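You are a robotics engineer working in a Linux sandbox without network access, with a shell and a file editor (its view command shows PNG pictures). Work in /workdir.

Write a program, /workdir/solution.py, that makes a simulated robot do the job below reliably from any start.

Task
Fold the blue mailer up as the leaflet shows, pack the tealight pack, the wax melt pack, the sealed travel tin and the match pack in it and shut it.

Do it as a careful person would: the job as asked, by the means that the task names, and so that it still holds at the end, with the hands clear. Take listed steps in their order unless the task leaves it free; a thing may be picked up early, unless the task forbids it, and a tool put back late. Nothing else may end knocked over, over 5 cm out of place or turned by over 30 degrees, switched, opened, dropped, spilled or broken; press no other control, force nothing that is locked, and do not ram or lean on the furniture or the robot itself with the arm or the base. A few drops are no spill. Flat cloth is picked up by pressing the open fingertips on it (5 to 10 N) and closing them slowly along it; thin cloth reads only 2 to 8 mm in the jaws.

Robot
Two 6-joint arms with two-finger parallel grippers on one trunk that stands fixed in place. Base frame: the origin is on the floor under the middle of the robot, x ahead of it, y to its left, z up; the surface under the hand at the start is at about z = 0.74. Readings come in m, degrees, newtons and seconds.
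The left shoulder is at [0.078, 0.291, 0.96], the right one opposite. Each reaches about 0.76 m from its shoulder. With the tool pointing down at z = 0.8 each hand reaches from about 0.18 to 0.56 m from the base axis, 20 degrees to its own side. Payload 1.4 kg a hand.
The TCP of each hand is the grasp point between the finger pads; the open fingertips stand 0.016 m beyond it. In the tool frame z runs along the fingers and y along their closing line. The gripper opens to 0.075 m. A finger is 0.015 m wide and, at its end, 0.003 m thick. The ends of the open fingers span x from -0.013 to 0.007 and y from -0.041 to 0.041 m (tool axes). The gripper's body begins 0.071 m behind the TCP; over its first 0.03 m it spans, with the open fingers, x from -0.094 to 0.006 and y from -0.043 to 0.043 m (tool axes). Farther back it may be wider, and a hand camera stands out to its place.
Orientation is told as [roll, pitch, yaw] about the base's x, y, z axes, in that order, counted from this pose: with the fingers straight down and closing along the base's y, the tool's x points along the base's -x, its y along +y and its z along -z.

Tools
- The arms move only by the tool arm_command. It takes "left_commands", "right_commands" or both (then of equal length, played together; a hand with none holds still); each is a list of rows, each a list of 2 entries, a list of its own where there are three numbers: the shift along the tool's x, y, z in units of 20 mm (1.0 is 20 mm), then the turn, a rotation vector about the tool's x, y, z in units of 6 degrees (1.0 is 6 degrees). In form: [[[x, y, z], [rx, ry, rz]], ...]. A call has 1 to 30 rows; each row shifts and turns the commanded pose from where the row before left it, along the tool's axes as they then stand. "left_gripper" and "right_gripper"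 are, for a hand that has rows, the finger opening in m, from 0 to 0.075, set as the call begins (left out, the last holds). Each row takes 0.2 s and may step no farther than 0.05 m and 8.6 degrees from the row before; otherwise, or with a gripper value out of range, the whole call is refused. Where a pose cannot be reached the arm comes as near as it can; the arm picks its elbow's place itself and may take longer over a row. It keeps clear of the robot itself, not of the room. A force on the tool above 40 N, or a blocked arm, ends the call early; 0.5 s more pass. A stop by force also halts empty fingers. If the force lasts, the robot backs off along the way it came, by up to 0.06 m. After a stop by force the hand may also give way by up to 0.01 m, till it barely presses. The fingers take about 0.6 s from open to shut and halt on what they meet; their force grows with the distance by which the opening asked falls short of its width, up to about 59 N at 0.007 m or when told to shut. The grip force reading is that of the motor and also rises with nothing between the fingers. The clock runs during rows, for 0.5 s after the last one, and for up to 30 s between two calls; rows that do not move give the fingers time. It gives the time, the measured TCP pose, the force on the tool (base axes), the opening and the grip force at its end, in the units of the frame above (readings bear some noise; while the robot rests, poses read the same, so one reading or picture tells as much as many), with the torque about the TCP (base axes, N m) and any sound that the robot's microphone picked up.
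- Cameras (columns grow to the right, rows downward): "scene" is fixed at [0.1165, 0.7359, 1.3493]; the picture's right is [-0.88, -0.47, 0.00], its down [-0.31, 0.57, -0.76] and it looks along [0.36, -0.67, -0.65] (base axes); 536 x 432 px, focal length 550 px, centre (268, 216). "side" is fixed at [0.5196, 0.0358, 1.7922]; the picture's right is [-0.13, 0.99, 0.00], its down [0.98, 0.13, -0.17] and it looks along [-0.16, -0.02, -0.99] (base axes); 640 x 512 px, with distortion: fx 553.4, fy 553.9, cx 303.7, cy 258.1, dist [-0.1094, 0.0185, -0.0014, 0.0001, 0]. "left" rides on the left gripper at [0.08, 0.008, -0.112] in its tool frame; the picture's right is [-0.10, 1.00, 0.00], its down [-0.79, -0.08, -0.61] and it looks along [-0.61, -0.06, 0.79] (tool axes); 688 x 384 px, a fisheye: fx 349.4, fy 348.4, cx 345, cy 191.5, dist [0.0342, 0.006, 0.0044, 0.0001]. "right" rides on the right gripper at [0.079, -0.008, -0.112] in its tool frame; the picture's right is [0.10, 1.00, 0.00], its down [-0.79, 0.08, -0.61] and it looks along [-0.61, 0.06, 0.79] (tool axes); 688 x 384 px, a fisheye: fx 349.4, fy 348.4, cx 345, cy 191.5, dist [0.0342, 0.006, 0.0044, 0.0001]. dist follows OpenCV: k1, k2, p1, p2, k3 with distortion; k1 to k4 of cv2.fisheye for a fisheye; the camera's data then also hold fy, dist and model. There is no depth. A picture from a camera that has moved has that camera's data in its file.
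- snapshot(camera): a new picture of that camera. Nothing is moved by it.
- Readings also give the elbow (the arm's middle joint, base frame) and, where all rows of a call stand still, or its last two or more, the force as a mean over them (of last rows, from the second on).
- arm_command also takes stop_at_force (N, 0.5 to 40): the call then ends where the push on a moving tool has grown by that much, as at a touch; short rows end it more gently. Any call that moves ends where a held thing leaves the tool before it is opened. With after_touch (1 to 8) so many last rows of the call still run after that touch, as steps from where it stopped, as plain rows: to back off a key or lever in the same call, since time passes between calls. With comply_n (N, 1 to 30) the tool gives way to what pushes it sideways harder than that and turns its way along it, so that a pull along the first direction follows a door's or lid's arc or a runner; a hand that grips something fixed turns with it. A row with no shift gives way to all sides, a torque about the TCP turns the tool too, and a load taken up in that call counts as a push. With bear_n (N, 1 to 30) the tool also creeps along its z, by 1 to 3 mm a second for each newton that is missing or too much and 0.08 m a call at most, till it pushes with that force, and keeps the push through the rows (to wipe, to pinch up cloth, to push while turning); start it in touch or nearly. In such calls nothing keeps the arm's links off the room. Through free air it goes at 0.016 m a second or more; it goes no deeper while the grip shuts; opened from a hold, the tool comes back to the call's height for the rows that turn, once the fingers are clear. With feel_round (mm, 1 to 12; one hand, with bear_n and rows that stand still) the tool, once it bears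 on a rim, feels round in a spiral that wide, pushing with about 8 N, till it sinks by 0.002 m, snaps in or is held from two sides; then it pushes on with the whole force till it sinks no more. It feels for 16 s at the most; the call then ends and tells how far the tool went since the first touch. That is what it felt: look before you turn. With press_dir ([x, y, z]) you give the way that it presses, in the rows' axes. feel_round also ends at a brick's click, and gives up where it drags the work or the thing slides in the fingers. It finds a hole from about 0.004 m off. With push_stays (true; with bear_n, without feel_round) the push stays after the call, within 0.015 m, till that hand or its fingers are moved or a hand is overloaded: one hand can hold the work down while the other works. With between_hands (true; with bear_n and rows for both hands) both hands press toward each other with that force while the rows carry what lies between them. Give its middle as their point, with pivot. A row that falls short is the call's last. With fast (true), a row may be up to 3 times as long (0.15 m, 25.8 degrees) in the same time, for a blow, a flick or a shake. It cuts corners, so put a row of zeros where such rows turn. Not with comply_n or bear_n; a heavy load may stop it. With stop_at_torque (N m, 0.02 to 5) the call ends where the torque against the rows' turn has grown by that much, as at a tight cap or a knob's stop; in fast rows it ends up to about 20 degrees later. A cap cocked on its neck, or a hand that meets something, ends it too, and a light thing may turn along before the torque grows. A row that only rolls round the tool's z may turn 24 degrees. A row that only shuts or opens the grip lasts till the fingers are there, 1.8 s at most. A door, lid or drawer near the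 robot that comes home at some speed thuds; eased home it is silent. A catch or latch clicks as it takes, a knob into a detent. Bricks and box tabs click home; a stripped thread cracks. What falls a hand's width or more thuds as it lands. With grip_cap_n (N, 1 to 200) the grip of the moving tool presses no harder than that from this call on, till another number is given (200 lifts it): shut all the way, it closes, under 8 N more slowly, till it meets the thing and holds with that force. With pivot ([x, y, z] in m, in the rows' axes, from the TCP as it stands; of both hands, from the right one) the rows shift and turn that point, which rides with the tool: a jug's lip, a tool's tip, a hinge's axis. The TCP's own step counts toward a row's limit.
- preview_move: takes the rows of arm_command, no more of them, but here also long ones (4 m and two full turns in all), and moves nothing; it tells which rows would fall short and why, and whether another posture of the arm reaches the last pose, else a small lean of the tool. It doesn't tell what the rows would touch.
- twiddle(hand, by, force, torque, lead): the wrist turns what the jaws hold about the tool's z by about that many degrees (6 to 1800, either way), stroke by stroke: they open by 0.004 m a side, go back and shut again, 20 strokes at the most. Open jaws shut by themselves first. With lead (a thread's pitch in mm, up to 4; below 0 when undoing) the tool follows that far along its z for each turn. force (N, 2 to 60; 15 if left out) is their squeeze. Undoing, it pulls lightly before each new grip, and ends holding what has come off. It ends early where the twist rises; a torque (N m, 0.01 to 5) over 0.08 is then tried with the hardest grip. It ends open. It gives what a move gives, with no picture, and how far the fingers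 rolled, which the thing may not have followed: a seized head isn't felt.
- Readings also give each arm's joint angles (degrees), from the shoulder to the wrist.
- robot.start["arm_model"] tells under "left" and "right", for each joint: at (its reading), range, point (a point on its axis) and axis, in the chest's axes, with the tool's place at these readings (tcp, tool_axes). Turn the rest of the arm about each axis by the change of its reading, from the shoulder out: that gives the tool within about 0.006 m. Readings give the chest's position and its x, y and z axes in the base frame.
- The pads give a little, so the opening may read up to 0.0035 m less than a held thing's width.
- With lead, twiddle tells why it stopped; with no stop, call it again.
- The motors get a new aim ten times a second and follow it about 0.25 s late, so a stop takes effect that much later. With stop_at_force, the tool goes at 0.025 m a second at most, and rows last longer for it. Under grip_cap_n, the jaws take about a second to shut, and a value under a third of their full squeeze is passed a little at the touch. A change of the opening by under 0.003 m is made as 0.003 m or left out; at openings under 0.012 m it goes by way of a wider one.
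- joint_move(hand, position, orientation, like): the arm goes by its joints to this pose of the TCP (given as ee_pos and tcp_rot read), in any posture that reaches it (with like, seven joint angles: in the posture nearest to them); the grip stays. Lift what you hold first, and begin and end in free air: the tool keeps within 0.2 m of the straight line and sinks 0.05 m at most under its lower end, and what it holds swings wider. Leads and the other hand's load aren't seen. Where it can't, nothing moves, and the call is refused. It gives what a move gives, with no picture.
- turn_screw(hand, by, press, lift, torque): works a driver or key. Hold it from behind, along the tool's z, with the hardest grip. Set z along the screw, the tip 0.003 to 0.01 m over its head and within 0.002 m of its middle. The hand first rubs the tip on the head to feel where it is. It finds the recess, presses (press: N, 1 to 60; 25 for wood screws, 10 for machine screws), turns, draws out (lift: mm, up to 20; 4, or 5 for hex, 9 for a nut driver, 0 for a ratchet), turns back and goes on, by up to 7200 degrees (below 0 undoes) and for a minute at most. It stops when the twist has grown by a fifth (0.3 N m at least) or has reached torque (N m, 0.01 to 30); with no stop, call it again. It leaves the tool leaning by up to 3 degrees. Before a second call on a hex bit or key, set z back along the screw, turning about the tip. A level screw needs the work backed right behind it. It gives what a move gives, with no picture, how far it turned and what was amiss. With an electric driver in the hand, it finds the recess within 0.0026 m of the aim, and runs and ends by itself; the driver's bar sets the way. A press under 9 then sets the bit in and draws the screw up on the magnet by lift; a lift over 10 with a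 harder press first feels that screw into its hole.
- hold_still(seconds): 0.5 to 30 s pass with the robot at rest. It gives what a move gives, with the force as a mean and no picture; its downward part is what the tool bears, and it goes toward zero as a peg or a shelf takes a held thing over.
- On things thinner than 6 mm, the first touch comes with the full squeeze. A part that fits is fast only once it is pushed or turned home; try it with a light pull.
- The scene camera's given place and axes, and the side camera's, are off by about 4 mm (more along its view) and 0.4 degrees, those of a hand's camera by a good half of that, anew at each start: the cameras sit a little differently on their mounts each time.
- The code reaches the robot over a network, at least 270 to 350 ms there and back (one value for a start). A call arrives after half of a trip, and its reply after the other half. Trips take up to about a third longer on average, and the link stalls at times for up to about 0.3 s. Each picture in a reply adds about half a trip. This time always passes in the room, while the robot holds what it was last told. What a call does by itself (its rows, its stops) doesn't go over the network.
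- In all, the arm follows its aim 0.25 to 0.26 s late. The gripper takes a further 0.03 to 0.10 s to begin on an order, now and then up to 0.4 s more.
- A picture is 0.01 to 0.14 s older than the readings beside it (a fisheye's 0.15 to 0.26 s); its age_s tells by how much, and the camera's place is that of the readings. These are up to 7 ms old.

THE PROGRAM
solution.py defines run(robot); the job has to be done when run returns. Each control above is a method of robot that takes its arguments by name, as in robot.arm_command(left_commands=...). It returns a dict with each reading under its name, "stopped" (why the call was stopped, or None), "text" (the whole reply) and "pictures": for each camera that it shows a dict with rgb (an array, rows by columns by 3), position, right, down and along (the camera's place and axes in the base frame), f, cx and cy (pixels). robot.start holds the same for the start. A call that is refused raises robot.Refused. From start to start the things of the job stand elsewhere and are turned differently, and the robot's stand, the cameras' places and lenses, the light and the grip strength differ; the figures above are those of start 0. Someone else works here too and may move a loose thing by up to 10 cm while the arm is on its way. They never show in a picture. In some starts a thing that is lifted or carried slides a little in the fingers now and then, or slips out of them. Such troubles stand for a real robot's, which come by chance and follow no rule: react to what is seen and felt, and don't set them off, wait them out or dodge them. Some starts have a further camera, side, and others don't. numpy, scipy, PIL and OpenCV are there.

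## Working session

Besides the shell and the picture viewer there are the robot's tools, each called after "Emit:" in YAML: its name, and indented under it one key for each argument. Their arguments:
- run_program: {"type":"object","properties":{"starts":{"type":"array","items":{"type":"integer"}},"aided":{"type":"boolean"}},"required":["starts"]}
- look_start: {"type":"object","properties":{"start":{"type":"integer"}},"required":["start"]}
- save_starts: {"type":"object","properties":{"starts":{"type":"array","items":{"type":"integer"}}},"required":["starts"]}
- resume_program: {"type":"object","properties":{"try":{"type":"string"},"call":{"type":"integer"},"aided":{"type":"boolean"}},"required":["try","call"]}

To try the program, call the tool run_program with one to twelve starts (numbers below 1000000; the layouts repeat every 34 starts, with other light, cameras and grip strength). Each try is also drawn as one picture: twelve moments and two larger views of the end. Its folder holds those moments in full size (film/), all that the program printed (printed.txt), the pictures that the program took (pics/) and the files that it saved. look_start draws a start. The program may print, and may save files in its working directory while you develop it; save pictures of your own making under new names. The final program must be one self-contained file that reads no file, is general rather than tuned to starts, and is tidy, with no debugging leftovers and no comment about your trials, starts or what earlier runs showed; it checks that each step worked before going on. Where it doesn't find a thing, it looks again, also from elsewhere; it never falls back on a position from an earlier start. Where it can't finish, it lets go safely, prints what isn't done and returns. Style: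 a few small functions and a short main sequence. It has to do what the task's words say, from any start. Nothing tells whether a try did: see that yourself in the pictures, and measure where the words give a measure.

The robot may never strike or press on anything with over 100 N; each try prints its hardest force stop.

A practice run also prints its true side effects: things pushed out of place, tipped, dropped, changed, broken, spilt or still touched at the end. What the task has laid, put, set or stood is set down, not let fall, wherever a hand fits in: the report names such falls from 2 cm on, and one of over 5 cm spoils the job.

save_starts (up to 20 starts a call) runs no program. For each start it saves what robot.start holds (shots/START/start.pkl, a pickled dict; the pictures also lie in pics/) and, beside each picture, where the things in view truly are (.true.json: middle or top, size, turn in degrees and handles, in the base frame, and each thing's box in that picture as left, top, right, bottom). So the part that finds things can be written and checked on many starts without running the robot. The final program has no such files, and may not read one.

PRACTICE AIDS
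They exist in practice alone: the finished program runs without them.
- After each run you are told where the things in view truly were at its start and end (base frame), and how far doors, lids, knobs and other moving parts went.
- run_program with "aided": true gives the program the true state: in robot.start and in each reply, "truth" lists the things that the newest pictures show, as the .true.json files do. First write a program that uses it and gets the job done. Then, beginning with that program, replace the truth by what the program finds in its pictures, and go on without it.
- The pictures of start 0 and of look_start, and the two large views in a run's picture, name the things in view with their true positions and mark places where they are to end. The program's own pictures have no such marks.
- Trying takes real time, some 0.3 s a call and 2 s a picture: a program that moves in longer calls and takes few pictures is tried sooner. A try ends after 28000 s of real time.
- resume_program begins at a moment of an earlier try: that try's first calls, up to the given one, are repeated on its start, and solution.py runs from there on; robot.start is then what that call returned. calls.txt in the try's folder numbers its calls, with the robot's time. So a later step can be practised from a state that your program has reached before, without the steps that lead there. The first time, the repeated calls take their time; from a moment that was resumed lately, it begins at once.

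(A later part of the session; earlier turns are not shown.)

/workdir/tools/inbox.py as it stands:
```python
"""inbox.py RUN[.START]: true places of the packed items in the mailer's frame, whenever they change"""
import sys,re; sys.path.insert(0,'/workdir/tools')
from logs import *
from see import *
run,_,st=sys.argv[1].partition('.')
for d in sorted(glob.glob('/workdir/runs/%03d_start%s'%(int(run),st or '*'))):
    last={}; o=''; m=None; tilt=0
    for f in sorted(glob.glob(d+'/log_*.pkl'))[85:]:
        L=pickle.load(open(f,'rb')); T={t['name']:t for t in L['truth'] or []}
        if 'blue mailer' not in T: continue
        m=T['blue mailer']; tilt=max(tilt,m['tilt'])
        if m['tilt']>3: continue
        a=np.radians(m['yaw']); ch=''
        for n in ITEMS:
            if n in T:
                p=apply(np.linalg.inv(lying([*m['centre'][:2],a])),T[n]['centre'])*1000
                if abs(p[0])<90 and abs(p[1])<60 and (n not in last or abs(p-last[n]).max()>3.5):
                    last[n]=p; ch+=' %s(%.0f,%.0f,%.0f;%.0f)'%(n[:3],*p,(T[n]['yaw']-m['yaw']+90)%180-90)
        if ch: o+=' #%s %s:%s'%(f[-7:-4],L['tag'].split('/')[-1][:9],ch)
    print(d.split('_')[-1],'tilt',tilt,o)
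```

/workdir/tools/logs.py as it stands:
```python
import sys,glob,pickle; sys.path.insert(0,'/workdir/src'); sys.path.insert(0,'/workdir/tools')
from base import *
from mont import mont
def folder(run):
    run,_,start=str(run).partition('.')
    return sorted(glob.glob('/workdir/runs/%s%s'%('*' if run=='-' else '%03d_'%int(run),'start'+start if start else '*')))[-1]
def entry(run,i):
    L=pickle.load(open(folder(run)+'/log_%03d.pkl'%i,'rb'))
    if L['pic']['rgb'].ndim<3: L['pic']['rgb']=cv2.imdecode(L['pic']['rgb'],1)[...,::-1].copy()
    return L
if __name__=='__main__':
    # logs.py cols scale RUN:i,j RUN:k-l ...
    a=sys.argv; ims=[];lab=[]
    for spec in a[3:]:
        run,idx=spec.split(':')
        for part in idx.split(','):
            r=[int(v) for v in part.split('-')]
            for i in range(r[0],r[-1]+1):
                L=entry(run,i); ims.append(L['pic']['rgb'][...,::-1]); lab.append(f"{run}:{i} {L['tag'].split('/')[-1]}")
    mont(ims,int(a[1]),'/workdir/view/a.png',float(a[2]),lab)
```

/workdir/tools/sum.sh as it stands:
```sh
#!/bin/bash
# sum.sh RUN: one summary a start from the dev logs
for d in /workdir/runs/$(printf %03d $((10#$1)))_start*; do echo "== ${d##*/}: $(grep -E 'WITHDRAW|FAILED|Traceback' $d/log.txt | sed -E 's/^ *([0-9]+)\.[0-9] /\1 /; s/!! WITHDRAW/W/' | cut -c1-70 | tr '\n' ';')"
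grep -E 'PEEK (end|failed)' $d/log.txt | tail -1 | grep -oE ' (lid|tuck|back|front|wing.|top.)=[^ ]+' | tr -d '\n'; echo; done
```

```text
start 45: the program ran to its end; ended at 871 s after 502 calls; force stops 0; side effects: none; picture: runs/074_start45/film.png
truly, at the start (base frame, m): blue mailer middle [0.422, -0.116, 0.741], turned -1.0 degrees; tealight pack middle [0.351, 0.283, 0.749], turned 172.0 degrees; blue mailer inside top [0.422, -0.112, 0.743], turned -1.0 degrees; wax melt pack middle [0.283, 0.164, 0.749], turned -119.0 degrees; sealed travel tin middle [0.34, -0.34, 0.75], turned 129.0 degrees; match pack middle [0.246, -0.329, 0.748], turned 150.0 degrees; blue mailer left lid wing middle [0.321, 0.06, 0.741], turned to 0.0 degrees (shut 90.0, open 0.0); blue mailer front wall middle [0.421, -0.204, 0.741], turned to 0.0 degrees (shut 90.0, open 0.0); blue mailer left front ear middle [0.305, -0.202, 0.741], turned to -0.0 degrees (shut 90.0, open 0.0); blue mailer left back ear middle [0.307, -0.028, 0.741], turned to 0.0 degrees (shut 90.0, open 0.0); blue mailer lid middle [0.424, 0.058, 0.741], turned to -0.0 degrees (shut 90.0, open 0.0); blue mailer tuck flap middle [0.425, 0.141, 0.741], turned to -0.0 degrees (shut 90.0, open 0.0); blue mailer right front ear middle [0.537, -0.204, 0.741], turned to -0.0 degrees (shut 90.0, open 0.0); blue mailer left wall top middle [0.267, -0.115, 0.741], turned to 0.0 degrees (shut 90.0, open 0.0); blue mailer back wall middle [0.423, -0.028, 0.741], turned to -0.0 degrees (shut 90.0, open 0.0); blue mailer left inner wall middle [0.236, -0.114, 0.741], turned to 0.0 degrees (shut 90.0, open 0.0)
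truly, at the end (base frame, m): blue mailer middle [0.419, 0.009, 0.741], turned -94.0 degrees; blue mailer left wall top middle [0.425, 0.099, 0.8], turned to 80.2 degrees (shut 90.0, open 0.0); blue votive cup middle [0.34, -0.56, 0.766], turned -90.0 degrees; blue mailer right wall top middle [0.413, -0.081, 0.8], turned to 82.4 degrees (shut 90.0, open 0.0); blue mailer left outer wall middle [0.426, 0.102, 0.771], turned to 89.6 degrees (shut 90.0, open 0.0); blue mailer left inner wall middle [0.425, 0.095, 0.772], turned to 99.0 degrees (shut 90.0, open 0.0); blue mailer left lid wing middle [0.425, 0.09, 0.776], turned to 91.7 degrees (shut 90.0, open 0.0); blue mailer right outer wall middle [0.413, -0.085, 0.771], turned to 89.6 degrees (shut 90.0, open 0.0); blue mailer right inner wall middle [0.414, -0.077, 0.772], turned to 96.8 degrees (shut 90.0, open 0.0); white votive cup middle [0.44, -0.56, 0.766], turned -90.0 degrees; blue mailer front wall middle [0.36, 0.013, 0.77], turned to 89.3 degrees (shut 90.0, open 0.0); blue mailer tuck flap middle [0.363, 0.012, 0.769], turned to 88.4 degrees (shut 90.0, open 0.0); blue mailer lid middle [0.42, 0.009, 0.797], turned to 91.2 degrees (shut 90.0, open 0.0); green votive cup middle [0.34, -0.66, 0.766], turned -90.0 degrees; blue mailer back wall middle [0.478, 0.005, 0.771], turned to 91.1 degrees (shut 90.0, open 0.0); red votive cup middle [0.44, -0.66, 0.766], turned -90.0 degrees
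truly, parts that move: blue mailer left lid wing turns from 90 (shut) to 0 (open) degrees: 0 at the start, -2.1 to 172 on the way, 91.7 at the end; blue mailer front wall turns from 90 (shut) to 0 (open) degrees: 0 at the start, 0 to 145.8 on the way, 89.3 at the end; blue mailer left front ear turns from 90 (shut) to 0 (open) degrees: -0 at the start, -25.3 to 166.2 on the way, 89.5 at the end; blue mailer left back ear turns from 90 (shut) to 0 (open) degrees: 0 at the start, -28.8 to 172 on the way, 89.5 at the end; blue mailer lid turns from 90 (shut) to 0 (open) degrees: -0 at the start, -8.2 to 91.2 on the way, 91.2 at the end; blue mailer tuck flap turns from 90 (shut) to 0 (open) degrees: -0 at the start, -3.5 to 125.9 on the way, 88.4 at the end; blue mailer right front ear turns from 90 (shut) to 0 (open) degrees: -0 at the start, -25.3 to 166.6 on the way, 89.5 at the end; blue mailer left wall top turns from 90 (shut) to 0 (open) degrees: 0 at the start, 0 to 98.7 on the way, 80.2 at the end
END 867.0

start 46: the program ran to its end; ended at 938 s after 507 calls; force stops 0; side effects: none; picture: runs/074_start46/film.png
truly, at the start (base frame, m): blue mailer middle [0.402, -0.084, 0.741], turned -104.0 degrees; tealight pack middle [0.554, 0.3, 0.749], turned -154.0 degrees; blue mailer inside top [0.406, -0.085, 0.743], turned -104.0 degrees; wax melt pack middle [0.563, 0.183, 0.749], turned 58.0 degrees; sealed travel tin middle [0.53, -0.317, 0.75], turned 14.0 degrees; match pack middle [0.537, -0.404, 0.748], turned -26.0 degrees; blue mailer right front ear middle [0.291, -0.177, 0.741], turned to -0.0 degrees (shut 90.0, open 0.0); blue mailer right outer wall middle [0.373, -0.204, 0.741], turned to -0.0 degrees (shut 90.0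, open 0.0); blue mailer right wall top middle [0.366, -0.235, 0.741], turned to 0.0 degrees (shut 90.0, open 0.0); blue mailer front wall middle [0.317, -0.064, 0.741], turned to 0.0 degrees (shut 90.0, open 0.0); blue mailer right inner wall middle [0.358, -0.266, 0.741], turned to 0.0 degrees (shut 90.0, open 0.0); blue mailer right back ear middle [0.459, -0.218, 0.741], turned to 0.0 degrees (shut 90.0, open 0.0); blue mailer back wall middle [0.488, -0.105, 0.741], turned to -0.0 degrees (shut 90.0, open 0.0); blue mailer left front ear middle [0.345, 0.049, 0.741], turned to -0.0 degrees (shut 90.0, open 0.0); blue mailer left outer wall middle [0.431, 0.035, 0.741], turned to -0.0 degrees (shut 90.0, open 0.0); blue mailer right lid wing middle [0.549, -0.226, 0.741], turned to 0.0 degrees (shut 90.0, open 0.0)
truly, at the end (base frame, m): blue mailer left wall top middle [0.418, 0.1, 0.8], turned to 80.7 degrees (shut 90.0, open 0.0); blue votive cup middle [0.39, -0.56, 0.766], turned -90.0 degrees; blue mailer right wall top middle [0.416, -0.081, 0.8], turned to 81.0 degrees (shut 90.0, open 0.0); blue mailer left outer wall middle [0.418, 0.103, 0.771], turned to 89.6 degrees (shut 90.0, open 0.0); blue mailer left inner wall middle [0.418, 0.096, 0.772], turned to 98.5 degrees (shut 90.0, open 0.0); blue mailer right outer wall middle [0.416, -0.084, 0.771], turned to 89.6 degrees (shut 90.0, open 0.0); blue mailer right inner wall middle [0.416, -0.077, 0.772], turned to 98.2 degrees (shut 90.0, open 0.0); white votive cup middle [0.49, -0.56, 0.766], turned -90.0 degrees; blue mailer front wall middle [0.358, 0.01, 0.77], turned to 89.2 degrees (shut 90.0, open 0.0); blue mailer tuck flap middle [0.361, 0.01, 0.769], turned to 88.5 degrees (shut 90.0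, open 0.0); blue mailer lid middle [0.417, 0.009, 0.797], turned to 91.1 degrees (shut 90.0, open 0.0); green votive cup middle [0.39, -0.66, 0.766], turned -90.0 degrees; blue mailer back wall middle [0.476, 0.009, 0.771], turned to 91.2 degrees (shut 90.0, open 0.0); red votive cup middle [0.49, -0.66, 0.766], turned -90.0 degrees
truly, parts that move: blue mailer right front ear turns from 90 (shut) to 0 (open) degrees: -0 at the start, -23.5 to 166.3 on the way, 89.5 at the end; blue mailer right outer wall turns from 90 (shut) to 0 (open) degrees: -0 at the start, -0 to 90.6 on the way, 89.6 at the end; blue mailer right wall top turns from 90 (shut) to 0 (open) degrees: 0 at the start, 0 to 98.9 on the way, 81 at the end; blue mailer front wall turns from 90 (shut) to 0 (open) degrees: 0 at the start, 0 to 145.1 on the way, 89.2 at the end; blue mailer right inner wall turns from 90 (shut) to 0 (open) degrees: 0 at the start, 0 to 110.3 on the way, 98.2 at the end; blue mailer right back ear turns from 90 (shut) to 0 (open) degrees: 0 at the start, -37.7 to 171.6 on the way, 89.5 at the end; blue mailer back wall turns from 90 (shut) to 0 (open) degrees: -0 at the start, -0 to 149.2 on the way, 91.2 at the end; blue mailer left front ear turns from 90 (shut) to 0 (open) degrees: -0 at the start, -23.5 to 166.5 on the way, 89.5 at the end
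END 932.5

start 47: the program ran to its end; ended at 816 s after 460 calls; force stops 0; side effects: none; picture: runs/074_start47/film.png
truly, at the start (base frame, m): blue mailer middle [0.372, -0.021, 0.741], turned -80.0 degrees; tealight pack middle [0.356, 0.316, 0.749], turned 169.0 degrees; blue mailer inside top [0.376, -0.02, 0.743], turned -80.0 degrees; wax melt pack middle [0.514, 0.308, 0.749], turned 70.0 degrees; sealed travel tin middle [0.486, -0.4, 0.75], turned -78.0 degrees; match pack middle [0.567, -0.309, 0.748], turned -77.0 degrees; blue mailer left outer wall middle [0.352, 0.1, 0.741], turned to -0.0 degrees (shut 90.0, open 0.0); blue mailer left wall top middle [0.346, 0.132, 0.741], turned to 0.0 degrees (shut 90.0, open 0.0); blue mailer right wall top middle [0.399, -0.173, 0.741], turned to 0.0 degrees (shut 90.0, open 0.0); blue mailer right outer wall middle [0.393, -0.142, 0.741], turned to -0.0 degrees (shut 90.0, open 0.0); blue mailer right front ear middle [0.307, -0.15, 0.741], turned to -0.0 degrees (shut 90.0, open 0.0); blue mailer right inner wall middle [0.404, -0.205, 0.741], turned to 0.0 degrees (shut 90.0, open 0.0); blue mailer left inner wall middle [0.341, 0.163, 0.741], turned to 0.0 degrees (shut 90.0, open 0.0); blue mailer left front ear middle [0.267, 0.079, 0.741], turned to -0.0 degrees (shut 90.0, open 0.0); blue mailer left back ear middle [0.438, 0.108, 0.741], turned to 0.0 degrees (shut 90.0, open 0.0); blue mailer right back ear middle [0.478, -0.12, 0.741], turned to 0.0 degrees (shut 90.0, open 0.0)
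truly, at the end (base frame, m): blue votive cup middle [0.39, -0.51, 0.766], turned -90.0 degrees; blue mailer left wall top middle [0.43, 0.089, 0.8], turned to 80.1 degrees (shut 90.0, open 0.0); blue mailer right wall top middle [0.442, -0.091, 0.8], turned to 80.9 degrees (shut 90.0, open 0.0); blue mailer left outer wall middle [0.43, 0.093, 0.771], turned to 89.6 degrees (shut 90.0, open 0.0); white votive cup middle [0.49, -0.51, 0.766], turned -90.0 degrees; blue mailer left inner wall middle [0.431, 0.085, 0.772], turned to 99.1 degrees (shut 90.0, open 0.0); blue mailer right outer wall middle [0.442, -0.094, 0.771], turned to 89.6 degrees (shut 90.0, open 0.0); blue mailer right inner wall middle [0.442, -0.087, 0.772], turned to 98.3 degrees (shut 90.0, open 0.0); green votive cup middle [0.39, -0.61, 0.766], turned -90.0 degrees; blue mailer front wall middle [0.377, -0.005, 0.77], turned to 89.1 degrees (shut 90.0, open 0.0); blue mailer tuck flap middle [0.38, -0.004, 0.769], turned to 88.5 degrees (shut 90.0, open 0.0); blue mailer lid middle [0.436, -0.001, 0.797], turned to 91.0 degrees (shut 90.0, open 0.0); red votive cup middle [0.49, -0.61, 0.766], turned -90.0 degrees; blue mailer back wall middle [0.494, 0.003, 0.771], turned to 91.3 degrees (shut 90.0, open 0.0)
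truly, parts that move: blue mailer left outer wall turns from 90 (shut) to 0 (open) degrees: -0 at the start, -0 to 90.6 on the way, 89.6 at the end; blue mailer left wall top turns from 90 (shut) to 0 (open) degrees: 0 at the start, 0 to 98.7 on the way, 80.1 at the end; blue mailer right wall top turns from 90 (shut) to 0 (open) degrees: 0 at the start, 0 to 99 on the way, 80.9 at the end; blue mailer right outer wall turns from 90 (shut) to 0 (open) degrees: -0 at the start, -0 to 90.6 on the way, 89.6 at the end; blue mailer right front ear turns from 90 (shut) to 0 (open) degrees: -0 at the start, -27 to 166.4 on the way, 89.5 at the end; blue mailer right inner wall turns from 90 (shut) to 0 (open) degrees: 0 at the start, 0 to 111.6 on the way, 98.3 at the end; blue mailer left inner wall turns from 90 (shut) to 0 (open) degrees: 0 at the start, 0 to 110.7 on the way, 99.1 at the end; blue mailer left front ear turns from 90 (shut) to 0 (open) degrees: -0 at the start, -27 to 167 on the way, 89.5 at the end
END 811.4

start 48: the program ran to its end; ended at 945 s after 503 calls; force stops 0; side effects: none; picture: runs/074_start48/film.png
truly, at the start (base frame, m): blue mailer middle [0.435, -0.082, 0.741], turned 2.0 degrees; tealight pack middle [0.445, 0.307, 0.749], turned 145.0 degrees; blue mailer inside top [0.435, -0.078, 0.743], turned 2.0 degrees; wax melt pack middle [0.692, 0.286, 0.749], turned -147.0 degrees; sealed travel tin middle [0.583, -0.344, 0.75], turned 106.0 degrees; match pack middle [0.487, -0.296, 0.748], turned 131.0 degrees; blue mailer front wall middle [0.439, -0.169, 0.741], turned to 0.0 degrees (shut 90.0, open 0.0); blue mailer left front ear middle [0.323, -0.173, 0.741], turned to -0.0 degrees (shut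 90.0, open 0.0); blue mailer left lid wing middle [0.325, 0.09, 0.741], turned to 0.0 degrees (shut 90.0, open 0.0); blue mailer left back ear middle [0.316, 0.001, 0.741], turned to 0.0 degrees (shut 90.0, open 0.0); blue mailer left outer wall middle [0.313, -0.086, 0.741], turned to -0.0 degrees (shut 90.0, open 0.0); blue mailer left wall top middle [0.281, -0.088, 0.741], turned to -0.0 degrees (shut 90.0, open 0.0); blue mailer right front ear middle [0.555, -0.164, 0.741], turned to -0.0 degrees (shut 90.0, open 0.0); blue mailer left inner wall middle [0.249, -0.089, 0.741], turned to -0.0 degrees (shut 90.0, open 0.0); blue mailer lid middle [0.429, 0.093, 0.741], turned to -0.0 degrees (shut 90.0, open 0.0); blue mailer back wall middle [0.432, 0.006, 0.741], turned to -0.0 degrees (shut 90.0, open 0.0)
truly, at the end (base frame, m): blue votive cup middle [0.39, -0.51, 0.766], turned -90.0 degrees; blue mailer left wall top middle [0.419, 0.098, 0.8], turned to 80.4 degrees (shut 90.0, open 0.0); blue mailer right wall top middle [0.429, -0.082, 0.8], turned to 80.5 degrees (shut 90.0, open 0.0); blue mailer left outer wall middle [0.418, 0.101, 0.771], turned to 89.6 degrees (shut 90.0, open 0.0); blue mailer left inner wall middle [0.419, 0.094, 0.772], turned to 98.8 degrees (shut 90.0, open 0.0); white votive cup middle [0.49, -0.51, 0.766], turned -90.0 degrees; blue mailer right outer wall middle [0.429, -0.085, 0.771], turned to 89.6 degrees (shut 90.0, open 0.0); blue mailer right inner wall middle [0.429, -0.078, 0.772], turned to 98.7 degrees (shut 90.0, open 0.0); blue mailer right lid wing middle [0.429, -0.073, 0.776], turned to 92.2 degrees (shut 90.0, open 0.0); green votive cup middle [0.39, -0.61, 0.766], turned -90.0 degrees; blue mailer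 front wall middle [0.365, 0.005, 0.77], turned to 89.2 degrees (shut 90.0, open 0.0); blue mailer tuck flap middle [0.368, 0.005, 0.769], turned to 88.5 degrees (shut 90.0, open 0.0); blue mailer lid middle [0.424, 0.008, 0.797], turned to 91.1 degrees (shut 90.0, open 0.0); red votive cup middle [0.49, -0.61, 0.766], turned -90.0 degrees; blue mailer back wall middle [0.482, 0.011, 0.771], turned to 91.2 degrees (shut 90.0, open 0.0)
truly, parts that move: blue mailer front wall turns from 90 (shut) to 0 (open) degrees: 0 at the start, 0 to 146.3 on the way, 89.2 at the end; blue mailer left front ear turns from 90 (shut) to 0 (open) degrees: -0 at the start, -26.6 to 166.6 on the way, 89.5 at the end; blue mailer left lid wing turns from 90 (shut) to 0 (open) degrees: 0 at the start, -0.4 to 172 on the way, 91.5 at the end; blue mailer left back ear turns from 90 (shut) to 0 (open) degrees: 0 at the start, -27.9 to 171.5 on the way, 89.5 at the end; blue mailer left outer wall turns from 90 (shut) to 0 (open) degrees: -0 at the start, -0 to 90.6 on the way, 89.6 at the end; blue mailer left wall top turns from 90 (shut) to 0 (open) degrees: -0 at the start, -0 to 98.7 on the way, 80.4 at the end; blue mailer right front ear turns from 90 (shut) to 0 (open) degrees: -0 at the start, -26.6 to 166.8 on the way, 89.5 at the end; blue mailer left inner wall turns from 90 (shut) to 0 (open) degrees: -0 at the start, -0 to 110 on the way, 98.8 at the end
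END 939.4

start 49: the program ran to its end; ended at 898 s after 512 calls; force stops 0; side effects: none; picture: runs/074_start49/film.png
truly, at the start (base frame, m): blue mailer middle [0.332, 0.031, 0.741], turned -70.0 degrees; tealight pack middle [0.26, 0.362, 0.749], turned -40.0 degrees; blue mailer inside top [0.335, 0.033, 0.743], turned -70.0 degrees; wax melt pack middle [0.499, 0.404, 0.749], turned -24.0 degrees; sealed travel tin middle [0.223, -0.194, 0.75], turned 177.0 degrees; match pack middle [0.513, -0.137, 0.748], turned 132.0 degrees; blue mailer right front ear middle [0.289, -0.107, 0.741], turned to -0.0 degrees (shut 90.0, open 0.0); blue mailer right outer wall middle [0.373, -0.084, 0.741], turned to -0.0 degrees (shut 90.0, open 0.0); blue mailer left back ear middle [0.374, 0.17, 0.741], turned to 0.0 degrees (shut 90.0, open 0.0); blue mailer right wall top middle [0.384, -0.115, 0.741], turned to 0.0 degrees (shut 90.0, open 0.0); blue mailer right inner wall middle [0.394, -0.145, 0.741], turned to 0.0 degrees (shut 90.0, open 0.0); blue mailer left wall top middle [0.28, 0.177, 0.741], turned to 0.0 degrees (shut 90.0, open 0.0); blue mailer left inner wall middle [0.269, 0.207, 0.741], turned to 0.0 degrees (shut 90.0, open 0.0); blue mailer left outer wall middle [0.291, 0.147, 0.741], turned to -0.0 degrees (shut 90.0, open 0.0); blue mailer left lid wing middle [0.462, 0.188, 0.741], turned to 0.0 degrees (shut 90.0, open 0.0); blue mailer front wall middle [0.249, 0.002, 0.741], turned to 0.0 degrees (shut 90.0, open 0.0)
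truly, at the end (base frame, m): blue votive cup middle [0.29, -0.46, 0.766], turned -90.0 degrees; white votive cup middle [0.39, -0.46, 0.766], turned -90.0 degrees; green votive cup middle [0.29, -0.56, 0.766], turned -90.0 degrees; blue mailer left wall top middle [0.416, 0.095, 0.8], turned to 80.3 degrees (shut 90.0, open 0.0); red votive cup middle [0.39, -0.56, 0.766], turned -90.0 degrees; blue mailer right wall top middle [0.414, -0.085, 0.8], turned to 80.4 degrees (shut 90.0, open 0.0); blue mailer left outer wall middle [0.416, 0.099, 0.771], turned to 89.6 degrees (shut 90.0, open 0.0); blue mailer left inner wall middle [0.416, 0.091, 0.772], turned to 98.9 degrees (shut 90.0, open 0.0); blue mailer left lid wing middle [0.416, 0.087, 0.776], turned to 91.5 degrees (shut 90.0, open 0.0); blue mailer right outer wall middle [0.414, -0.088, 0.771], turned to 89.6 degrees (shut 90.0, open 0.0); blue mailer right inner wall middle [0.414, -0.081, 0.772], turned to 98.8 degrees (shut 90.0, open 0.0); blue mailer front wall middle [0.356, 0.006, 0.77], turned to 89.3 degrees (shut 90.0, open 0.0); blue mailer tuck flap middle [0.359, 0.006, 0.769], turned to 88.4 degrees (shut 90.0, open 0.0); blue mailer lid middle [0.416, 0.005, 0.797], turned to 91.2 degrees (shut 90.0, open 0.0); blue mailer back wall middle [0.474, 0.004, 0.771], turned to 91.1 degrees (shut 90.0, open 0.0)
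truly, parts that move: blue mailer right front ear turns from 90 (shut) to 0 (open) degrees: -0 at the start, -27.9 to 166.7 on the way, 89.5 at the end; blue mailer right outer wall turns from 90 (shut) to 0 (open) degrees: -0 at the start, -0 to 90.6 on the way, 89.6 at the end; blue mailer left back ear turns from 90 (shut) to 0 (open) degrees: 0 at the start, -45.5 to 172 on the way, 89.5 at the end; blue mailer right wall top turns from 90 (shut) to 0 (open) degrees: 0 at the start, 0 to 99.1 on the way, 80.4 at the end; blue mailer right inner wall turns from 90 (shut) to 0 (open) degrees: 0 at the start, 0 to 111.5 on the way, 98.8 at the end; blue mailer left wall top turns from 90 (shut) to 0 (open) degrees: 0 at the start, 0 to 99 on the way, 80.3 at the end; blue mailer left inner wall turns from 90 (shut) to 0 (open) degrees: 0 at the start, 0 to 111.3 on the way, 98.9 at the end; blue mailer left outer wall turns from 90 (shut) to 0 (open) degrees: -0 at the start, -0 to 90.6 on the way, 89.6 at the end
END 893.1

start 50: the program ran to its end; ended at 911 s after 501 calls; force stops 0; side effects: none; picture: runs/074_start50/film.png
truly, at the start (base frame, m): blue mailer middle [0.334, 0.03, 0.741], turned -164.0 degrees; tealight pack middle [0.5, 0.22, 0.749], turned 154.0 degrees; blue mailer inside top [0.336, 0.026, 0.743], turned -164.0 degrees; wax melt pack middle [0.303, 0.316, 0.749], turned 153.0 degrees; sealed travel tin middle [0.207, -0.175, 0.75], turned 63.0 degrees; match pack middle [0.45, -0.28, 0.748], turned -137.0 degrees; blue mailer back wall middle [0.359, -0.054, 0.741], turned to -0.0 degrees (shut 90.0, open 0.0); blue mailer right lid wing middle [0.284, -0.167, 0.741], turned to 0.0 degrees (shut 90.0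, open 0.0); blue mailer right back ear middle [0.247, -0.085, 0.741], turned to 0.0 degrees (shut 90.0, open 0.0); blue mailer lid middle [0.383, -0.137, 0.741], turned to -0.0 degrees (shut 90.0, open 0.0); blue mailer front wall middle [0.31, 0.114, 0.741], turned to 0.0 degrees (shut 90.0, open 0.0); blue mailer right outer wall middle [0.217, -0.004, 0.741], turned to -0.0 degrees (shut 90.0, open 0.0); blue mailer tuck flap middle [0.406, -0.217, 0.741], turned to -0.0 degrees (shut 90.0, open 0.0); blue mailer right wall top middle [0.186, -0.013, 0.741], turned to 0.0 degrees (shut 90.0, open 0.0); blue mailer left lid wing middle [0.483, -0.11, 0.741], turned to 0.0 degrees (shut 90.0, open 0.0); blue mailer left front ear middle [0.422, 0.146, 0.741], turned to -0.0 degrees (shut 90.0, open 0.0)
truly, at the end (base frame, m): blue votive cup middle [0.29, -0.51, 0.766], turned -90.0 degrees; white votive cup middle [0.39, -0.51, 0.766], turned -90.0 degrees; blue mailer left wall top middle [0.398, 0.094, 0.8], turned to 79.9 degrees (shut 90.0, open 0.0); blue mailer right wall top middle [0.404, -0.087, 0.8], turned to 82.0 degrees (shut 90.0, open 0.0); blue mailer left outer wall middle [0.398, 0.097, 0.771], turned to 89.6 degrees (shut 90.0, open 0.0); blue mailer right outer wall middle [0.404, -0.09, 0.771], turned to 89.6 degrees (shut 90.0, open 0.0); blue mailer left inner wall middle [0.398, 0.09, 0.772], turned to 99.3 degrees (shut 90.0, open 0.0); blue mailer right inner wall middle [0.404, -0.083, 0.772], turned to 97.3 degrees (shut 90.0, open 0.0); blue mailer right lid wing middle [0.404, -0.078, 0.776], turned to 91.6 degrees (shut 90.0, open 0.0); green votive cup middle [0.29, -0.61, 0.766], turned -90.0 degrees; red votive cup middle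 [0.39, -0.61, 0.766], turned -90.0 degrees; blue mailer front wall middle [0.341, 0.001, 0.77], turned to 89.1 degrees (shut 90.0, open 0.0); blue mailer tuck flap middle [0.344, 0.002, 0.769], turned to 88.6 degrees (shut 90.0, open 0.0); blue mailer lid middle [0.401, 0.003, 0.797], turned to 91.0 degrees (shut 90.0, open 0.0); blue mailer back wall middle [0.459, 0.005, 0.771], turned to 91.3 degrees (shut 90.0, open 0.0)
truly, parts that move: blue mailer back wall turns from 90 (shut) to 0 (open) degrees: -0 at the start, -0 to 153.8 on the way, 91.3 at the end; blue mailer right lid wing turns from 90 (shut) to 0 (open) degrees: 0 at the start, 0 to 172 on the way, 91.6 at the end; blue mailer right back ear turns from 90 (shut) to 0 (open) degrees: 0 at the start, -54.9 to 172 on the way, 89.5 at the end; blue mailer lid turns from 90 (shut) to 0 (open) degrees: -0 at the start, -19.5 to 91 on the way, 91 at the end; blue mailer front wall turns from 90 (shut) to 0 (open) degrees: 0 at the start, 0 to 146.4 on the way, 89.1 at the end; blue mailer right outer wall turns from 90 (shut) to 0 (open) degrees: -0 at the start, -0 to 90.6 on the way, 89.6 at the end; blue mailer tuck flap turns from 90 (shut) to 0 (open) degrees: -0 at the start, -1.3 to 124.5 on the way, 88.6 at the end; blue mailer right wall top turns from 90 (shut) to 0 (open) degrees: 0 at the start, 0 to 99 on the way, 82 at the end
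END 906.5

start 53: the program ran to its end; ended at 939 s after 524 calls; force stops 0; side effects: none; picture: runs/074_start53/film.png
truly, at the start (base frame, m): blue mailer middle [0.397, 0.087, 0.741], turned -106.0 degrees; tealight pack middle [0.344, 0.455, 0.749], turned -151.0 degrees; blue mailer inside top [0.401, 0.086, 0.743], turned -106.0 degrees; wax melt pack middle [0.518, 0.357, 0.749], turned -31.0 degrees; sealed travel tin middle [0.404, -0.272, 0.75], turned -46.0 degrees; match pack middle [0.581, -0.243, 0.748], turned -83.0 degrees; blue mailer left front ear middle [0.346, 0.222, 0.741], turned to -0.0 degrees (shut 90.0, open 0.0); blue mailer right front ear middle [0.282, -0.001, 0.741], turned to -0.0 degrees (shut 90.0, open 0.0); blue mailer right inner wall middle [0.346, -0.093, 0.741], turned to 0.0 degrees (shut 90.0, open 0.0); blue mailer right wall top middle [0.355, -0.062, 0.741], turned to 0.0 degrees (shut 90.0, open 0.0); blue mailer left outer wall middle [0.431, 0.205, 0.741], turned to -0.0 degrees (shut 90.0, open 0.0); blue mailer right outer wall middle [0.364, -0.031, 0.741], turned to -0.0 degrees (shut 90.0, open 0.0); blue mailer front wall middle [0.313, 0.111, 0.741], turned to 0.0 degrees (shut 90.0, open 0.0); blue mailer left wall top middle [0.44, 0.236, 0.741], turned to 0.0 degrees (shut 90.0, open 0.0); blue mailer left inner wall middle [0.448, 0.267, 0.741], turned to 0.0 degrees (shut 90.0, open 0.0); blue mailer left back ear middle [0.512, 0.175, 0.741], turned to 0.0 degrees (shut 90.0, open 0.0)
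truly, at the end (base frame, m): blue votive cup middle [0.39, -0.41, 0.766], turned -90.0 degrees; green votive cup middle [0.39, -0.51, 0.766], turned -90.0 degrees; white votive cup middle [0.49, -0.41, 0.766], turned -90.0 degrees; blue mailer left wall top middle [0.403, 0.093, 0.8], turned to 80.6 degrees (shut 90.0, open 0.0); blue mailer left outer wall middle [0.403, 0.096, 0.771], turned to 89.6 degrees (shut 90.0, open 0.0); blue mailer right wall top middle [0.407, -0.088, 0.8], turned to 80.7 degrees (shut 90.0, open 0.0); blue mailer left inner wall middle [0.403, 0.089, 0.772], turned to 98.6 degrees (shut 90.0, open 0.0); blue mailer right outer wall middle [0.407, -0.091, 0.771], turned to 89.6 degrees (shut 90.0, open 0.0); blue mailer right inner wall middle [0.407, -0.084, 0.772], turned to 98.5 degrees (shut 90.0, open 0.0); red votive cup middle [0.49, -0.51, 0.766], turned -90.0 degrees; blue mailer front wall middle [0.345, 0.001, 0.77], turned to 89.1 degrees (shut 90.0, open 0.0); blue mailer lid middle [0.405, 0.002, 0.797], turned to 91.0 degrees (shut 90.0, open 0.0); blue mailer back wall middle [0.463, 0.004, 0.771], turned to 91.3 degrees (shut 90.0, open 0.0)
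truly, parts that move: blue mailer left front ear turns from 90 (shut) to 0 (open) degrees: -0 at the start, -25 to 166.7 on the way, 89.5 at the end; blue mailer right front ear turns from 90 (shut) to 0 (open) degrees: -0 at the start, -25 to 166.3 on the way, 89.5 at the end; blue mailer right inner wall turns from 90 (shut) to 0 (open) degrees: 0 at the start, 0 to 111.7 on the way, 98.5 at the end; blue mailer right wall top turns from 90 (shut) to 0 (open) degrees: 0 at the start, 0 to 98.7 on the way, 80.7 at the end; blue mailer left outer wall turns from 90 (shut) to 0 (open) degrees: -0 at the start, -0 to 90.6 on the way, 89.6 at the end; blue mailer right outer wall turns from 90 (shut) to 0 (open) degrees: -0 at the start, -0 to 90.6 on the way, 89.6 at the end; blue mailer front wall turns from 90 (shut) to 0 (open) degrees: 0 at the start, 0 to 145.6 on the way, 89.1 at the end; blue mailer left wall top turns from 90 (shut) to 0 (open) degrees: 0 at the start, 0 to 99 on the way, 80.6 at the end
retry at 668 c361: the sealed travel tin catches on a wall
END 934.1

start 54: the program ran to its end; ended at 891 s after 493 calls; force stops 0; side effects: none; picture: runs/074_start54/film.png
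truly, at the start (base frame, m): blue mailer middle [0.376, -0.058, 0.741], turned -92.0 degrees; tealight pack middle [0.576, 0.241, 0.749], turned 143.0 degrees; blue mailer inside top [0.38, -0.058, 0.743], turned -92.0 degrees; wax melt pack middle [0.363, 0.236, 0.749], turned 89.0 degrees; sealed travel tin middle [0.611, -0.247, 0.75], turned -15.0 degrees; match pack middle [0.514, -0.335, 0.748], turned 168.0 degrees; blue mailer left front ear middle [0.294, 0.061, 0.741], turned to -0.0 degrees (shut 90.0, open 0.0); blue mailer left wall top middle [0.382, 0.096, 0.741], turned to 0.0 degrees (shut 90.0, open 0.0); blue mailer left outer wall middle [0.381, 0.064, 0.741], turned to -0.0 degrees (shut 90.0, open 0.0); blue mailer left inner wall middle [0.383, 0.128, 0.741], turned to 0.0 degrees (shut 90.0, open 0.0); blue mailer left back ear middle [0.467, 0.055, 0.741], turned to 0.0 degrees (shut 90.0, open 0.0); blue mailer front wall middle [0.289, -0.055, 0.741], turned to 0.0 degrees (shut 90.0, open 0.0); blue mailer back wall middle [0.465, -0.061, 0.741], turned to -0.0 degrees (shut 90.0, open 0.0); blue votive cup middle [0.39, -0.61, 0.766], turned -90.0 degrees; blue mailer left lid wing middle [0.556, 0.039, 0.741], turned to 0.0 degrees (shut 90.0, open 0.0); blue mailer right front ear middle [0.286, -0.171, 0.741], turned to -0.0 degrees (shut 90.0, open 0.0)
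truly, at the end (base frame, m): blue mailer middle [0.422, 0.005, 0.741], turned -87.0 degrees; blue mailer left wall top middle [0.417, 0.095, 0.8], turned to 80.1 degrees (shut 90.0, open 0.0); blue mailer right wall top middle [0.427, -0.085, 0.8], turned to 81.4 degrees (shut 90.0, open 0.0); blue mailer left outer wall middle [0.417, 0.098, 0.771], turned to 89.6 degrees (shut 90.0, open 0.0); blue mailer left inner wall middle [0.417, 0.091, 0.772], turned to 99.0 degrees (shut 90.0, open 0.0); blue mailer right outer wall middle [0.427, -0.089, 0.771], turned to 89.6 degrees (shut 90.0, open 0.0); blue mailer right inner wall middle [0.427, -0.081, 0.772], turned to 97.8 degrees (shut 90.0, open 0.0); blue mailer right lid wing middle [0.426, -0.077, 0.776], turned to 91.4 degrees (shut 90.0, open 0.0); blue votive cup middle [0.39, -0.61, 0.766], turned -90.0 degrees; blue mailer front wall middle [0.363, 0.002, 0.77], turned to 89.1 degrees (shut 90.0, open 0.0); blue mailer tuck flap middle [0.366, 0.002, 0.769], turned to 88.5 degrees (shut 90.0, open 0.0); blue mailer lid middle [0.422, 0.005, 0.797], turned to 91.0 degrees (shut 90.0, open 0.0); white votive cup middle [0.49, -0.61, 0.766], turned -90.0 degrees; blue mailer back wall middle [0.48, 0.008, 0.771], turned to 91.3 degrees (shut 90.0, open 0.0); green votive cup middle [0.39, -0.71, 0.766], turned -90.0 degrees
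truly, parts that move: blue mailer left front ear turns from 90 (shut) to 0 (open) degrees: -0 at the start, -28.4 to 166.9 on the way, 89.5 at the end; blue mailer left wall top turns from 90 (shut) to 0 (open) degrees: 0 at the start, 0 to 99 on the way, 80.1 at the end; blue mailer left outer wall turns from 90 (shut) to 0 (open) degrees: -0 at the start, -0 to 90.6 on the way, 89.6 at the end; blue mailer left inner wall turns from 90 (shut) to 0 (open) degrees: 0 at the start, 0 to 111 on the way, 99 at the end; blue mailer left back ear turns from 90 (shut) to 0 (open) degrees: 0 at the start, -35.2 to 170.5 on the way, 89.5 at the end; blue mailer front wall turns from 90 (shut) to 0 (open) degrees: 0 at the start, 0 to 147.2 on the way, 89.1 at the end; blue mailer back wall turns from 90 (shut) to 0 (open) degrees: -0 at the start, -0 to 148.6 on the way, 91.3 at the end; blue mailer left lid wing turns from 90 (shut) to 0 (open) degrees: 0 at the start, -1.4 to 172 on the way, 92 at the end
END 886.5

start 55: the program ran to its end; ended at 872 s after 488 calls; force stops 0; side effects: none; picture: runs/074_start55/film.png
truly, at the start (base frame, m): blue mailer middle [0.434, -0.039, 0.741], turned 24.0 degrees; tealight pack middle [0.564, 0.303, 0.749], turned -95.0 degrees; blue mailer inside top [0.432, -0.035, 0.743], turned 24.0 degrees; wax melt pack middle [0.317, 0.356, 0.749], turned 90.0 degrees; sealed travel tin middle [0.384, -0.351, 0.75], turned -119.0 degrees; match pack middle [0.347, -0.261, 0.748], turned 64.0 degrees; blue mailer left wall top middle [0.292, -0.102, 0.741], turned to 0.0 degrees (shut 90.0, open 0.0); blue mailer left outer wall middle [0.321, -0.088, 0.741], turned to -0.0 degrees (shut 90.0, open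 0.0); blue mailer left inner wall middle [0.263, -0.114, 0.741], turned to 0.0 degrees (shut 90.0, open 0.0); blue mailer left front ear middle [0.363, -0.165, 0.741], turned to -0.0 degrees (shut 90.0, open 0.0); blue mailer lid middle [0.363, 0.121, 0.741], turned to -0.0 degrees (shut 90.0, open 0.0); blue mailer left lid wing middle [0.268, 0.08, 0.741], turned to 0.0 degrees (shut 90.0, open 0.0); blue mailer tuck flap middle [0.329, 0.196, 0.741], turned to -0.0 degrees (shut 90.0, open 0.0); blue mailer left back ear middle [0.292, -0.007, 0.741], turned to 0.0 degrees (shut 90.0, open 0.0); blue mailer back wall middle [0.398, 0.042, 0.741], turned to -0.0 degrees (shut 90.0, open 0.0); blue mailer front wall middle [0.469, -0.119, 0.741], turned to 0.0 degrees (shut 90.0, open 0.0)
truly, at the end (base frame, m): blue votive cup middle [0.34, -0.51, 0.766], turned -90.0 degrees; blue mailer left wall top middle [0.398, 0.094, 0.8], turned to 80.7 degrees (shut 90.0, open 0.0); white votive cup middle [0.44, -0.51, 0.766], turned -90.0 degrees; blue mailer right wall top middle [0.407, -0.086, 0.8], turned to 80.8 degrees (shut 90.0, open 0.0); blue mailer left outer wall middle [0.398, 0.097, 0.771], turned to 89.6 degrees (shut 90.0, open 0.0); blue mailer left inner wall middle [0.398, 0.09, 0.772], turned to 98.5 degrees (shut 90.0, open 0.0); blue mailer left lid wing middle [0.398, 0.085, 0.776], turned to 91.4 degrees (shut 90.0, open 0.0); blue mailer right outer wall middle [0.407, -0.09, 0.771], turned to 89.6 degrees (shut 90.0, open 0.0); blue mailer right inner wall middle [0.407, -0.082, 0.772], turned to 98.4 degrees (shut 90.0, open 0.0); green votive cup middle [0.34, -0.61, 0.766], turned -90.0 degrees; red votive cup middle [0.44, -0.61, 0.766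], turned -90.0 degrees; blue mailer front wall middle [0.343, 0.001, 0.77], turned to 89.2 degrees (shut 90.0, open 0.0); blue mailer tuck flap middle [0.346, 0.001, 0.769], turned to 88.5 degrees (shut 90.0, open 0.0); blue mailer lid middle [0.403, 0.004, 0.797], turned to 91.1 degrees (shut 90.0, open 0.0); blue mailer back wall middle [0.461, 0.007, 0.771], turned to 91.2 degrees (shut 90.0, open 0.0)
truly, parts that move: blue mailer left wall top turns from 90 (shut) to 0 (open) degrees: 0 at the start, 0 to 98.8 on the way, 80.7 at the end; blue mailer left outer wall turns from 90 (shut) to 0 (open) degrees: -0 at the start, -0 to 90.6 on the way, 89.6 at the end; blue mailer left inner wall turns from 90 (shut) to 0 (open) degrees: 0 at the start, 0 to 111.4 on the way, 98.5 at the end; blue mailer left front ear turns from 90 (shut) to 0 (open) degrees: -0 at the start, -28.9 to 165.8 on the way, 89.5 at the end; blue mailer lid turns from 90 (shut) to 0 (open) degrees: -0 at the start, -11 to 91.1 on the way, 91.1 at the end; blue mailer left lid wing turns from 90 (shut) to 0 (open) degrees: 0 at the start, -1.2 to 172 on the way, 91.4 at the end; blue mailer tuck flap turns from 90 (shut) to 0 (open) degrees: -0 at the start, -0 to 127.7 on the way, 88.5 at the end; blue mailer left back ear turns from 90 (shut) to 0 (open) degrees: 0 at the start, -37.6 to 168.1 on the way, 89.5 at the end
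END 867.7
```

```bash
cd /workdir; tools/sum.sh 74 | head -60; python3 tools/inbox.py 74 | head -80
```

```text
== 074_start40: 864 c499 W the lid does not stay shut;
 front=92(89) back=91(91) lid=85(92) tuck=86(88) topL=80(81) wingL=90(92) topR=80(82) wingR=90(?)
== 074_start44: 
 front=92(89) back=89(91) lid=87(91) tuck=82(?) topL=80(80) wingL=90(?) topR=80(80) wingR=90(?)
== 074_start45: 
 front=93(89) back=89(91) lid=93(91) tuck=80(88) topL=80(80) wingL=90(92) topR=80(82) wingR=90(?)
== 074_start46: 
 front=93(89) back=89(91) lid=100(91) tuck=80(88) topL=80(81) wingL=90(?) topR=80(81) wingR=90(?)
== 074_start47: 
 front=92(89) back=89(91) lid=101(91) tuck=83(88) topL=80(80) wingL=90(?) topR=80(81) wingR=90(?)
== 074_start48: 
 front=91(89) back=89(91) lid=98(91) tuck=80(88) topL=80(80) wingL=90(?) topR=80(80) wingR=90(92)
== 074_start49: 
 front=93(89) back=89(91) lid=106(91) tuck=80(88) topL=80(80) wingL=88(92) topR=80(80) wingR=89(?)
== 074_start50: 
 front=93(89) back=89(91) lid=89(91) tuck=84(89) topL=80(80) wingL=90(?) topR=80(82) wingR=90(92)
== 074_start52: 
 front=93(89) back=89(91) lid=106(91) tuck=80(89) topL=80(80) wingL=87(?) topR=80(82) wingR=87(91)
== 074_start53: 667 c361 W the sealed travel tin catches on a wall;
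 front=94(89) back=89(91) lid=88(91) tuck=82(?) topL=79(81) wingL=90(?) topR=79(81) wingR=90(?)
== 074_start54: 
 front=91(89) back=89(91) lid=106(91) tuck=80(88) topL=80(80) wingL=88(?) topR=80(81) wingR=88(91)
== 074_start55: 
 front=91(89) back=89(91) lid=108(91) tuck=80(88) topL=80(81) wingL=90(91) topR=80(81) wingR=90(?)
start40 tilt 0  #101 lower_int: tea(-14,13,88;0) #103 in_mailer: tea(-29,30,12;-1) #105 lower_int: wax(-22,-11,88;-1) #107 in_mailer: tea(-29,35,12;-2) wax(-37,-17,12;-2) #109 lower_int: sea(30,0,94;60) #111 in_mailer: sea(44,25,13;65) #113 lower_int: mat(30,-12,89;-1) #115 in_mailer: sea(45,32,13;66) mat(41,-21,11;0)
start44 tilt 0  #099 lower_int: tea(-21,12,88;0) #101 in_mailer: tea(-32,30,12;-2) #103 lower_int: wax(-24,-9,86;-3) #105 in_mailer: wax(-35,-19,12;-1) #107 lower_int: sea(27,4,92;8) #109 in_mailer: sea(47,23,13;12) #111 lower_int: mat(30,-10,91;0) #113 in_mailer: mat(42,-22,11;0) #120 face_robo: tea(-31,34,12;-1) #132 take_tuck: sea(47,26,13;12)
start45 tilt 0  #097 lower_int: tea(-17,11,90;0) #099 in_mailer: tea(-30,30,12;-1) #101 lower_int: wax(-21,-9,88;-2) #103 in_mailer: tea(-31,35,12;-1) wax(-31,-16,12;-2) #105 lower_int: sea(29,-0,91;-82) #107 in_mailer: sea(44,24,13;-79) #111 lower_int: mat(28,-12,88;0) #113 in_mailer: sea(43,32,13;-79) mat(40,-23,11;1)
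start46 tilt 0  #095 lower_int: tea(-19,10,87;0) #097 in_mailer: tea(-30,27,12;-1) #099 lower_int: wax(-19,-11,89;-1) #101 in_mailer: tea(-30,33,12;-2) wax(-31,-20,12;-2) #103 lower_int: sea(24,1,90;-17) #105 in_mailer: sea(41,22,13;-15) #109 lower_int: mat(23,-10,86;1) #111 in_mailer: sea(41,30,13;-15) mat(35,-25,11;0)
start47 tilt 0  #093 lower_int: tea(-18,9,87;0) #095 in_mailer: tea(-30,30,12;-1) #097 lower_int: wax(-17,-8,84;0) #099 in_mailer: tea(-29,34,12;-1) wax(-27,-19,12;1) #101 lower_int: sea(29,4,91;68) #103 in_mailer: sea(44,25,13;73) #105 lower_int: mat(29,-12,90;0) #107 in_mailer: sea(46,33,13;74) mat(41,-22,11;-1)
start48 tilt 0  #095 lower_int: tea(-13,9,89;1) #097 in_mailer: tea(-29,24,12;0) #101 lower_int: wax(-18,-13,87;1) #103 in_mailer: wax(-28,-18,12;0) #108 lower_int: sea(30,4,92;59) #110 in_mailer: sea(45,24,13;64) #112 lower_int: mat(31,-11,90;0) #114 in_mailer: sea(43,34,13;63) mat(43,-24,11;1) #142 shut_lid: wax(-27,-22,12;1)
start49 tilt 0  #102 lower_int: tea(-18,12,86;0) #104 in_mailer: tea(-34,30,12;-1) #106 lower_int: wax(-22,-8,87;0) #108 in_mailer: tea(-34,34,12;-1) wax(-36,-18,12;-1) #112 lower_int: sea(30,1,90;-12) #114 in_mailer: sea(45,26,13;-9) #116 lower_int: mat(30,-11,86;0) #118 in_mailer: sea(45,32,13;-10) mat(43,-23,11;0)
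start50 tilt 0  #104 lower_int: tea(-16,7,87;0) #106 in_mailer: tea(-30,29,12;-2) #108 lower_int: wax(-16,-11,88;-1) #110 in_mailer: wax(-28,-20,12;0) #112 lower_int: sea(28,4,90;27) #114 in_mailer: sea(42,23,13;32) #116 lower_int: mat(28,-9,88;1) #118 in_mailer: sea(44,31,13;33) mat(41,-25,11;1) #137 fold_wing: tea(-30,32,12;0)
start52 tilt 0  #098 lower_int: tea(-11,9,88;0) #100 in_mailer: tea(-29,29,12;-1) #102 lower_int: wax(-16,-11,87;0) #104 in_mailer: tea(-27,33,12;-2) wax(-31,-19,12;-2) #106 lower_int: sea(27,6,91;-39) #108 in_mailer: sea(41,26,13;-38) #110 lower_int: mat(29,-12,88;0) #112 in_mailer: sea(41,32,13;-37) mat(42,-21,11;-1)
start53 tilt 0  #100 lower_int: tea(-19,10,93;0) #102 in_mailer: tea(-34,27,12;-1) #104 lower_int: wax(-21,-8,90;-1) #106 in_mailer: wax(-28,-16,21;-1) #108 lower_int: sea(27,7,88;-89) #110 lower_int: sea(23,10,84;-85) #112 lower_int: sea(16,10,83;-81) #114 peek: wax(-28,-16,12;-1) #120 lower_int: sea(30,9,88;-84) #122 in_mailer: sea(42,23,13;-86) #126 lower_int: mat(27,-13,89;0) #128 in_mailer: sea(43,33,13;-86) mat(39,-24,11;0)
start54 tilt 0  #095 lower_int: tea(-22,13,89;0) #097 in_mailer: tea(-33,31,12;-1) #099 lower_int: wax(-24,-8,87;0) #101 in_mailer: wax(-33,-18,12;0) #105 lower_int: sea(27,3,88;-58) #107 in_mailer: sea(39,27,13;-56) #109 lower_int: mat(26,-8,85;1) #111 in_mailer: sea(40,31,13;-56) mat(37,-23,11;1)
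start55 tilt 0  #097 lower_int: tea(-11,11,86;1) #099 in_mailer: tea(-27,28,12;-1) #101 lower_int: wax(-15,-12,88;-1) #103 in_mailer: tea(-27,33,12;0) wax(-25,-18,12;0) #105 lower_int: sea(30,4,91;29) #107 in_mailer: sea(44,25,13;32) #109 lower_int: mat(31,-6,90;0) #111 in_mailer: sea(44,30,13;33) mat(44,-23,11;0)
```

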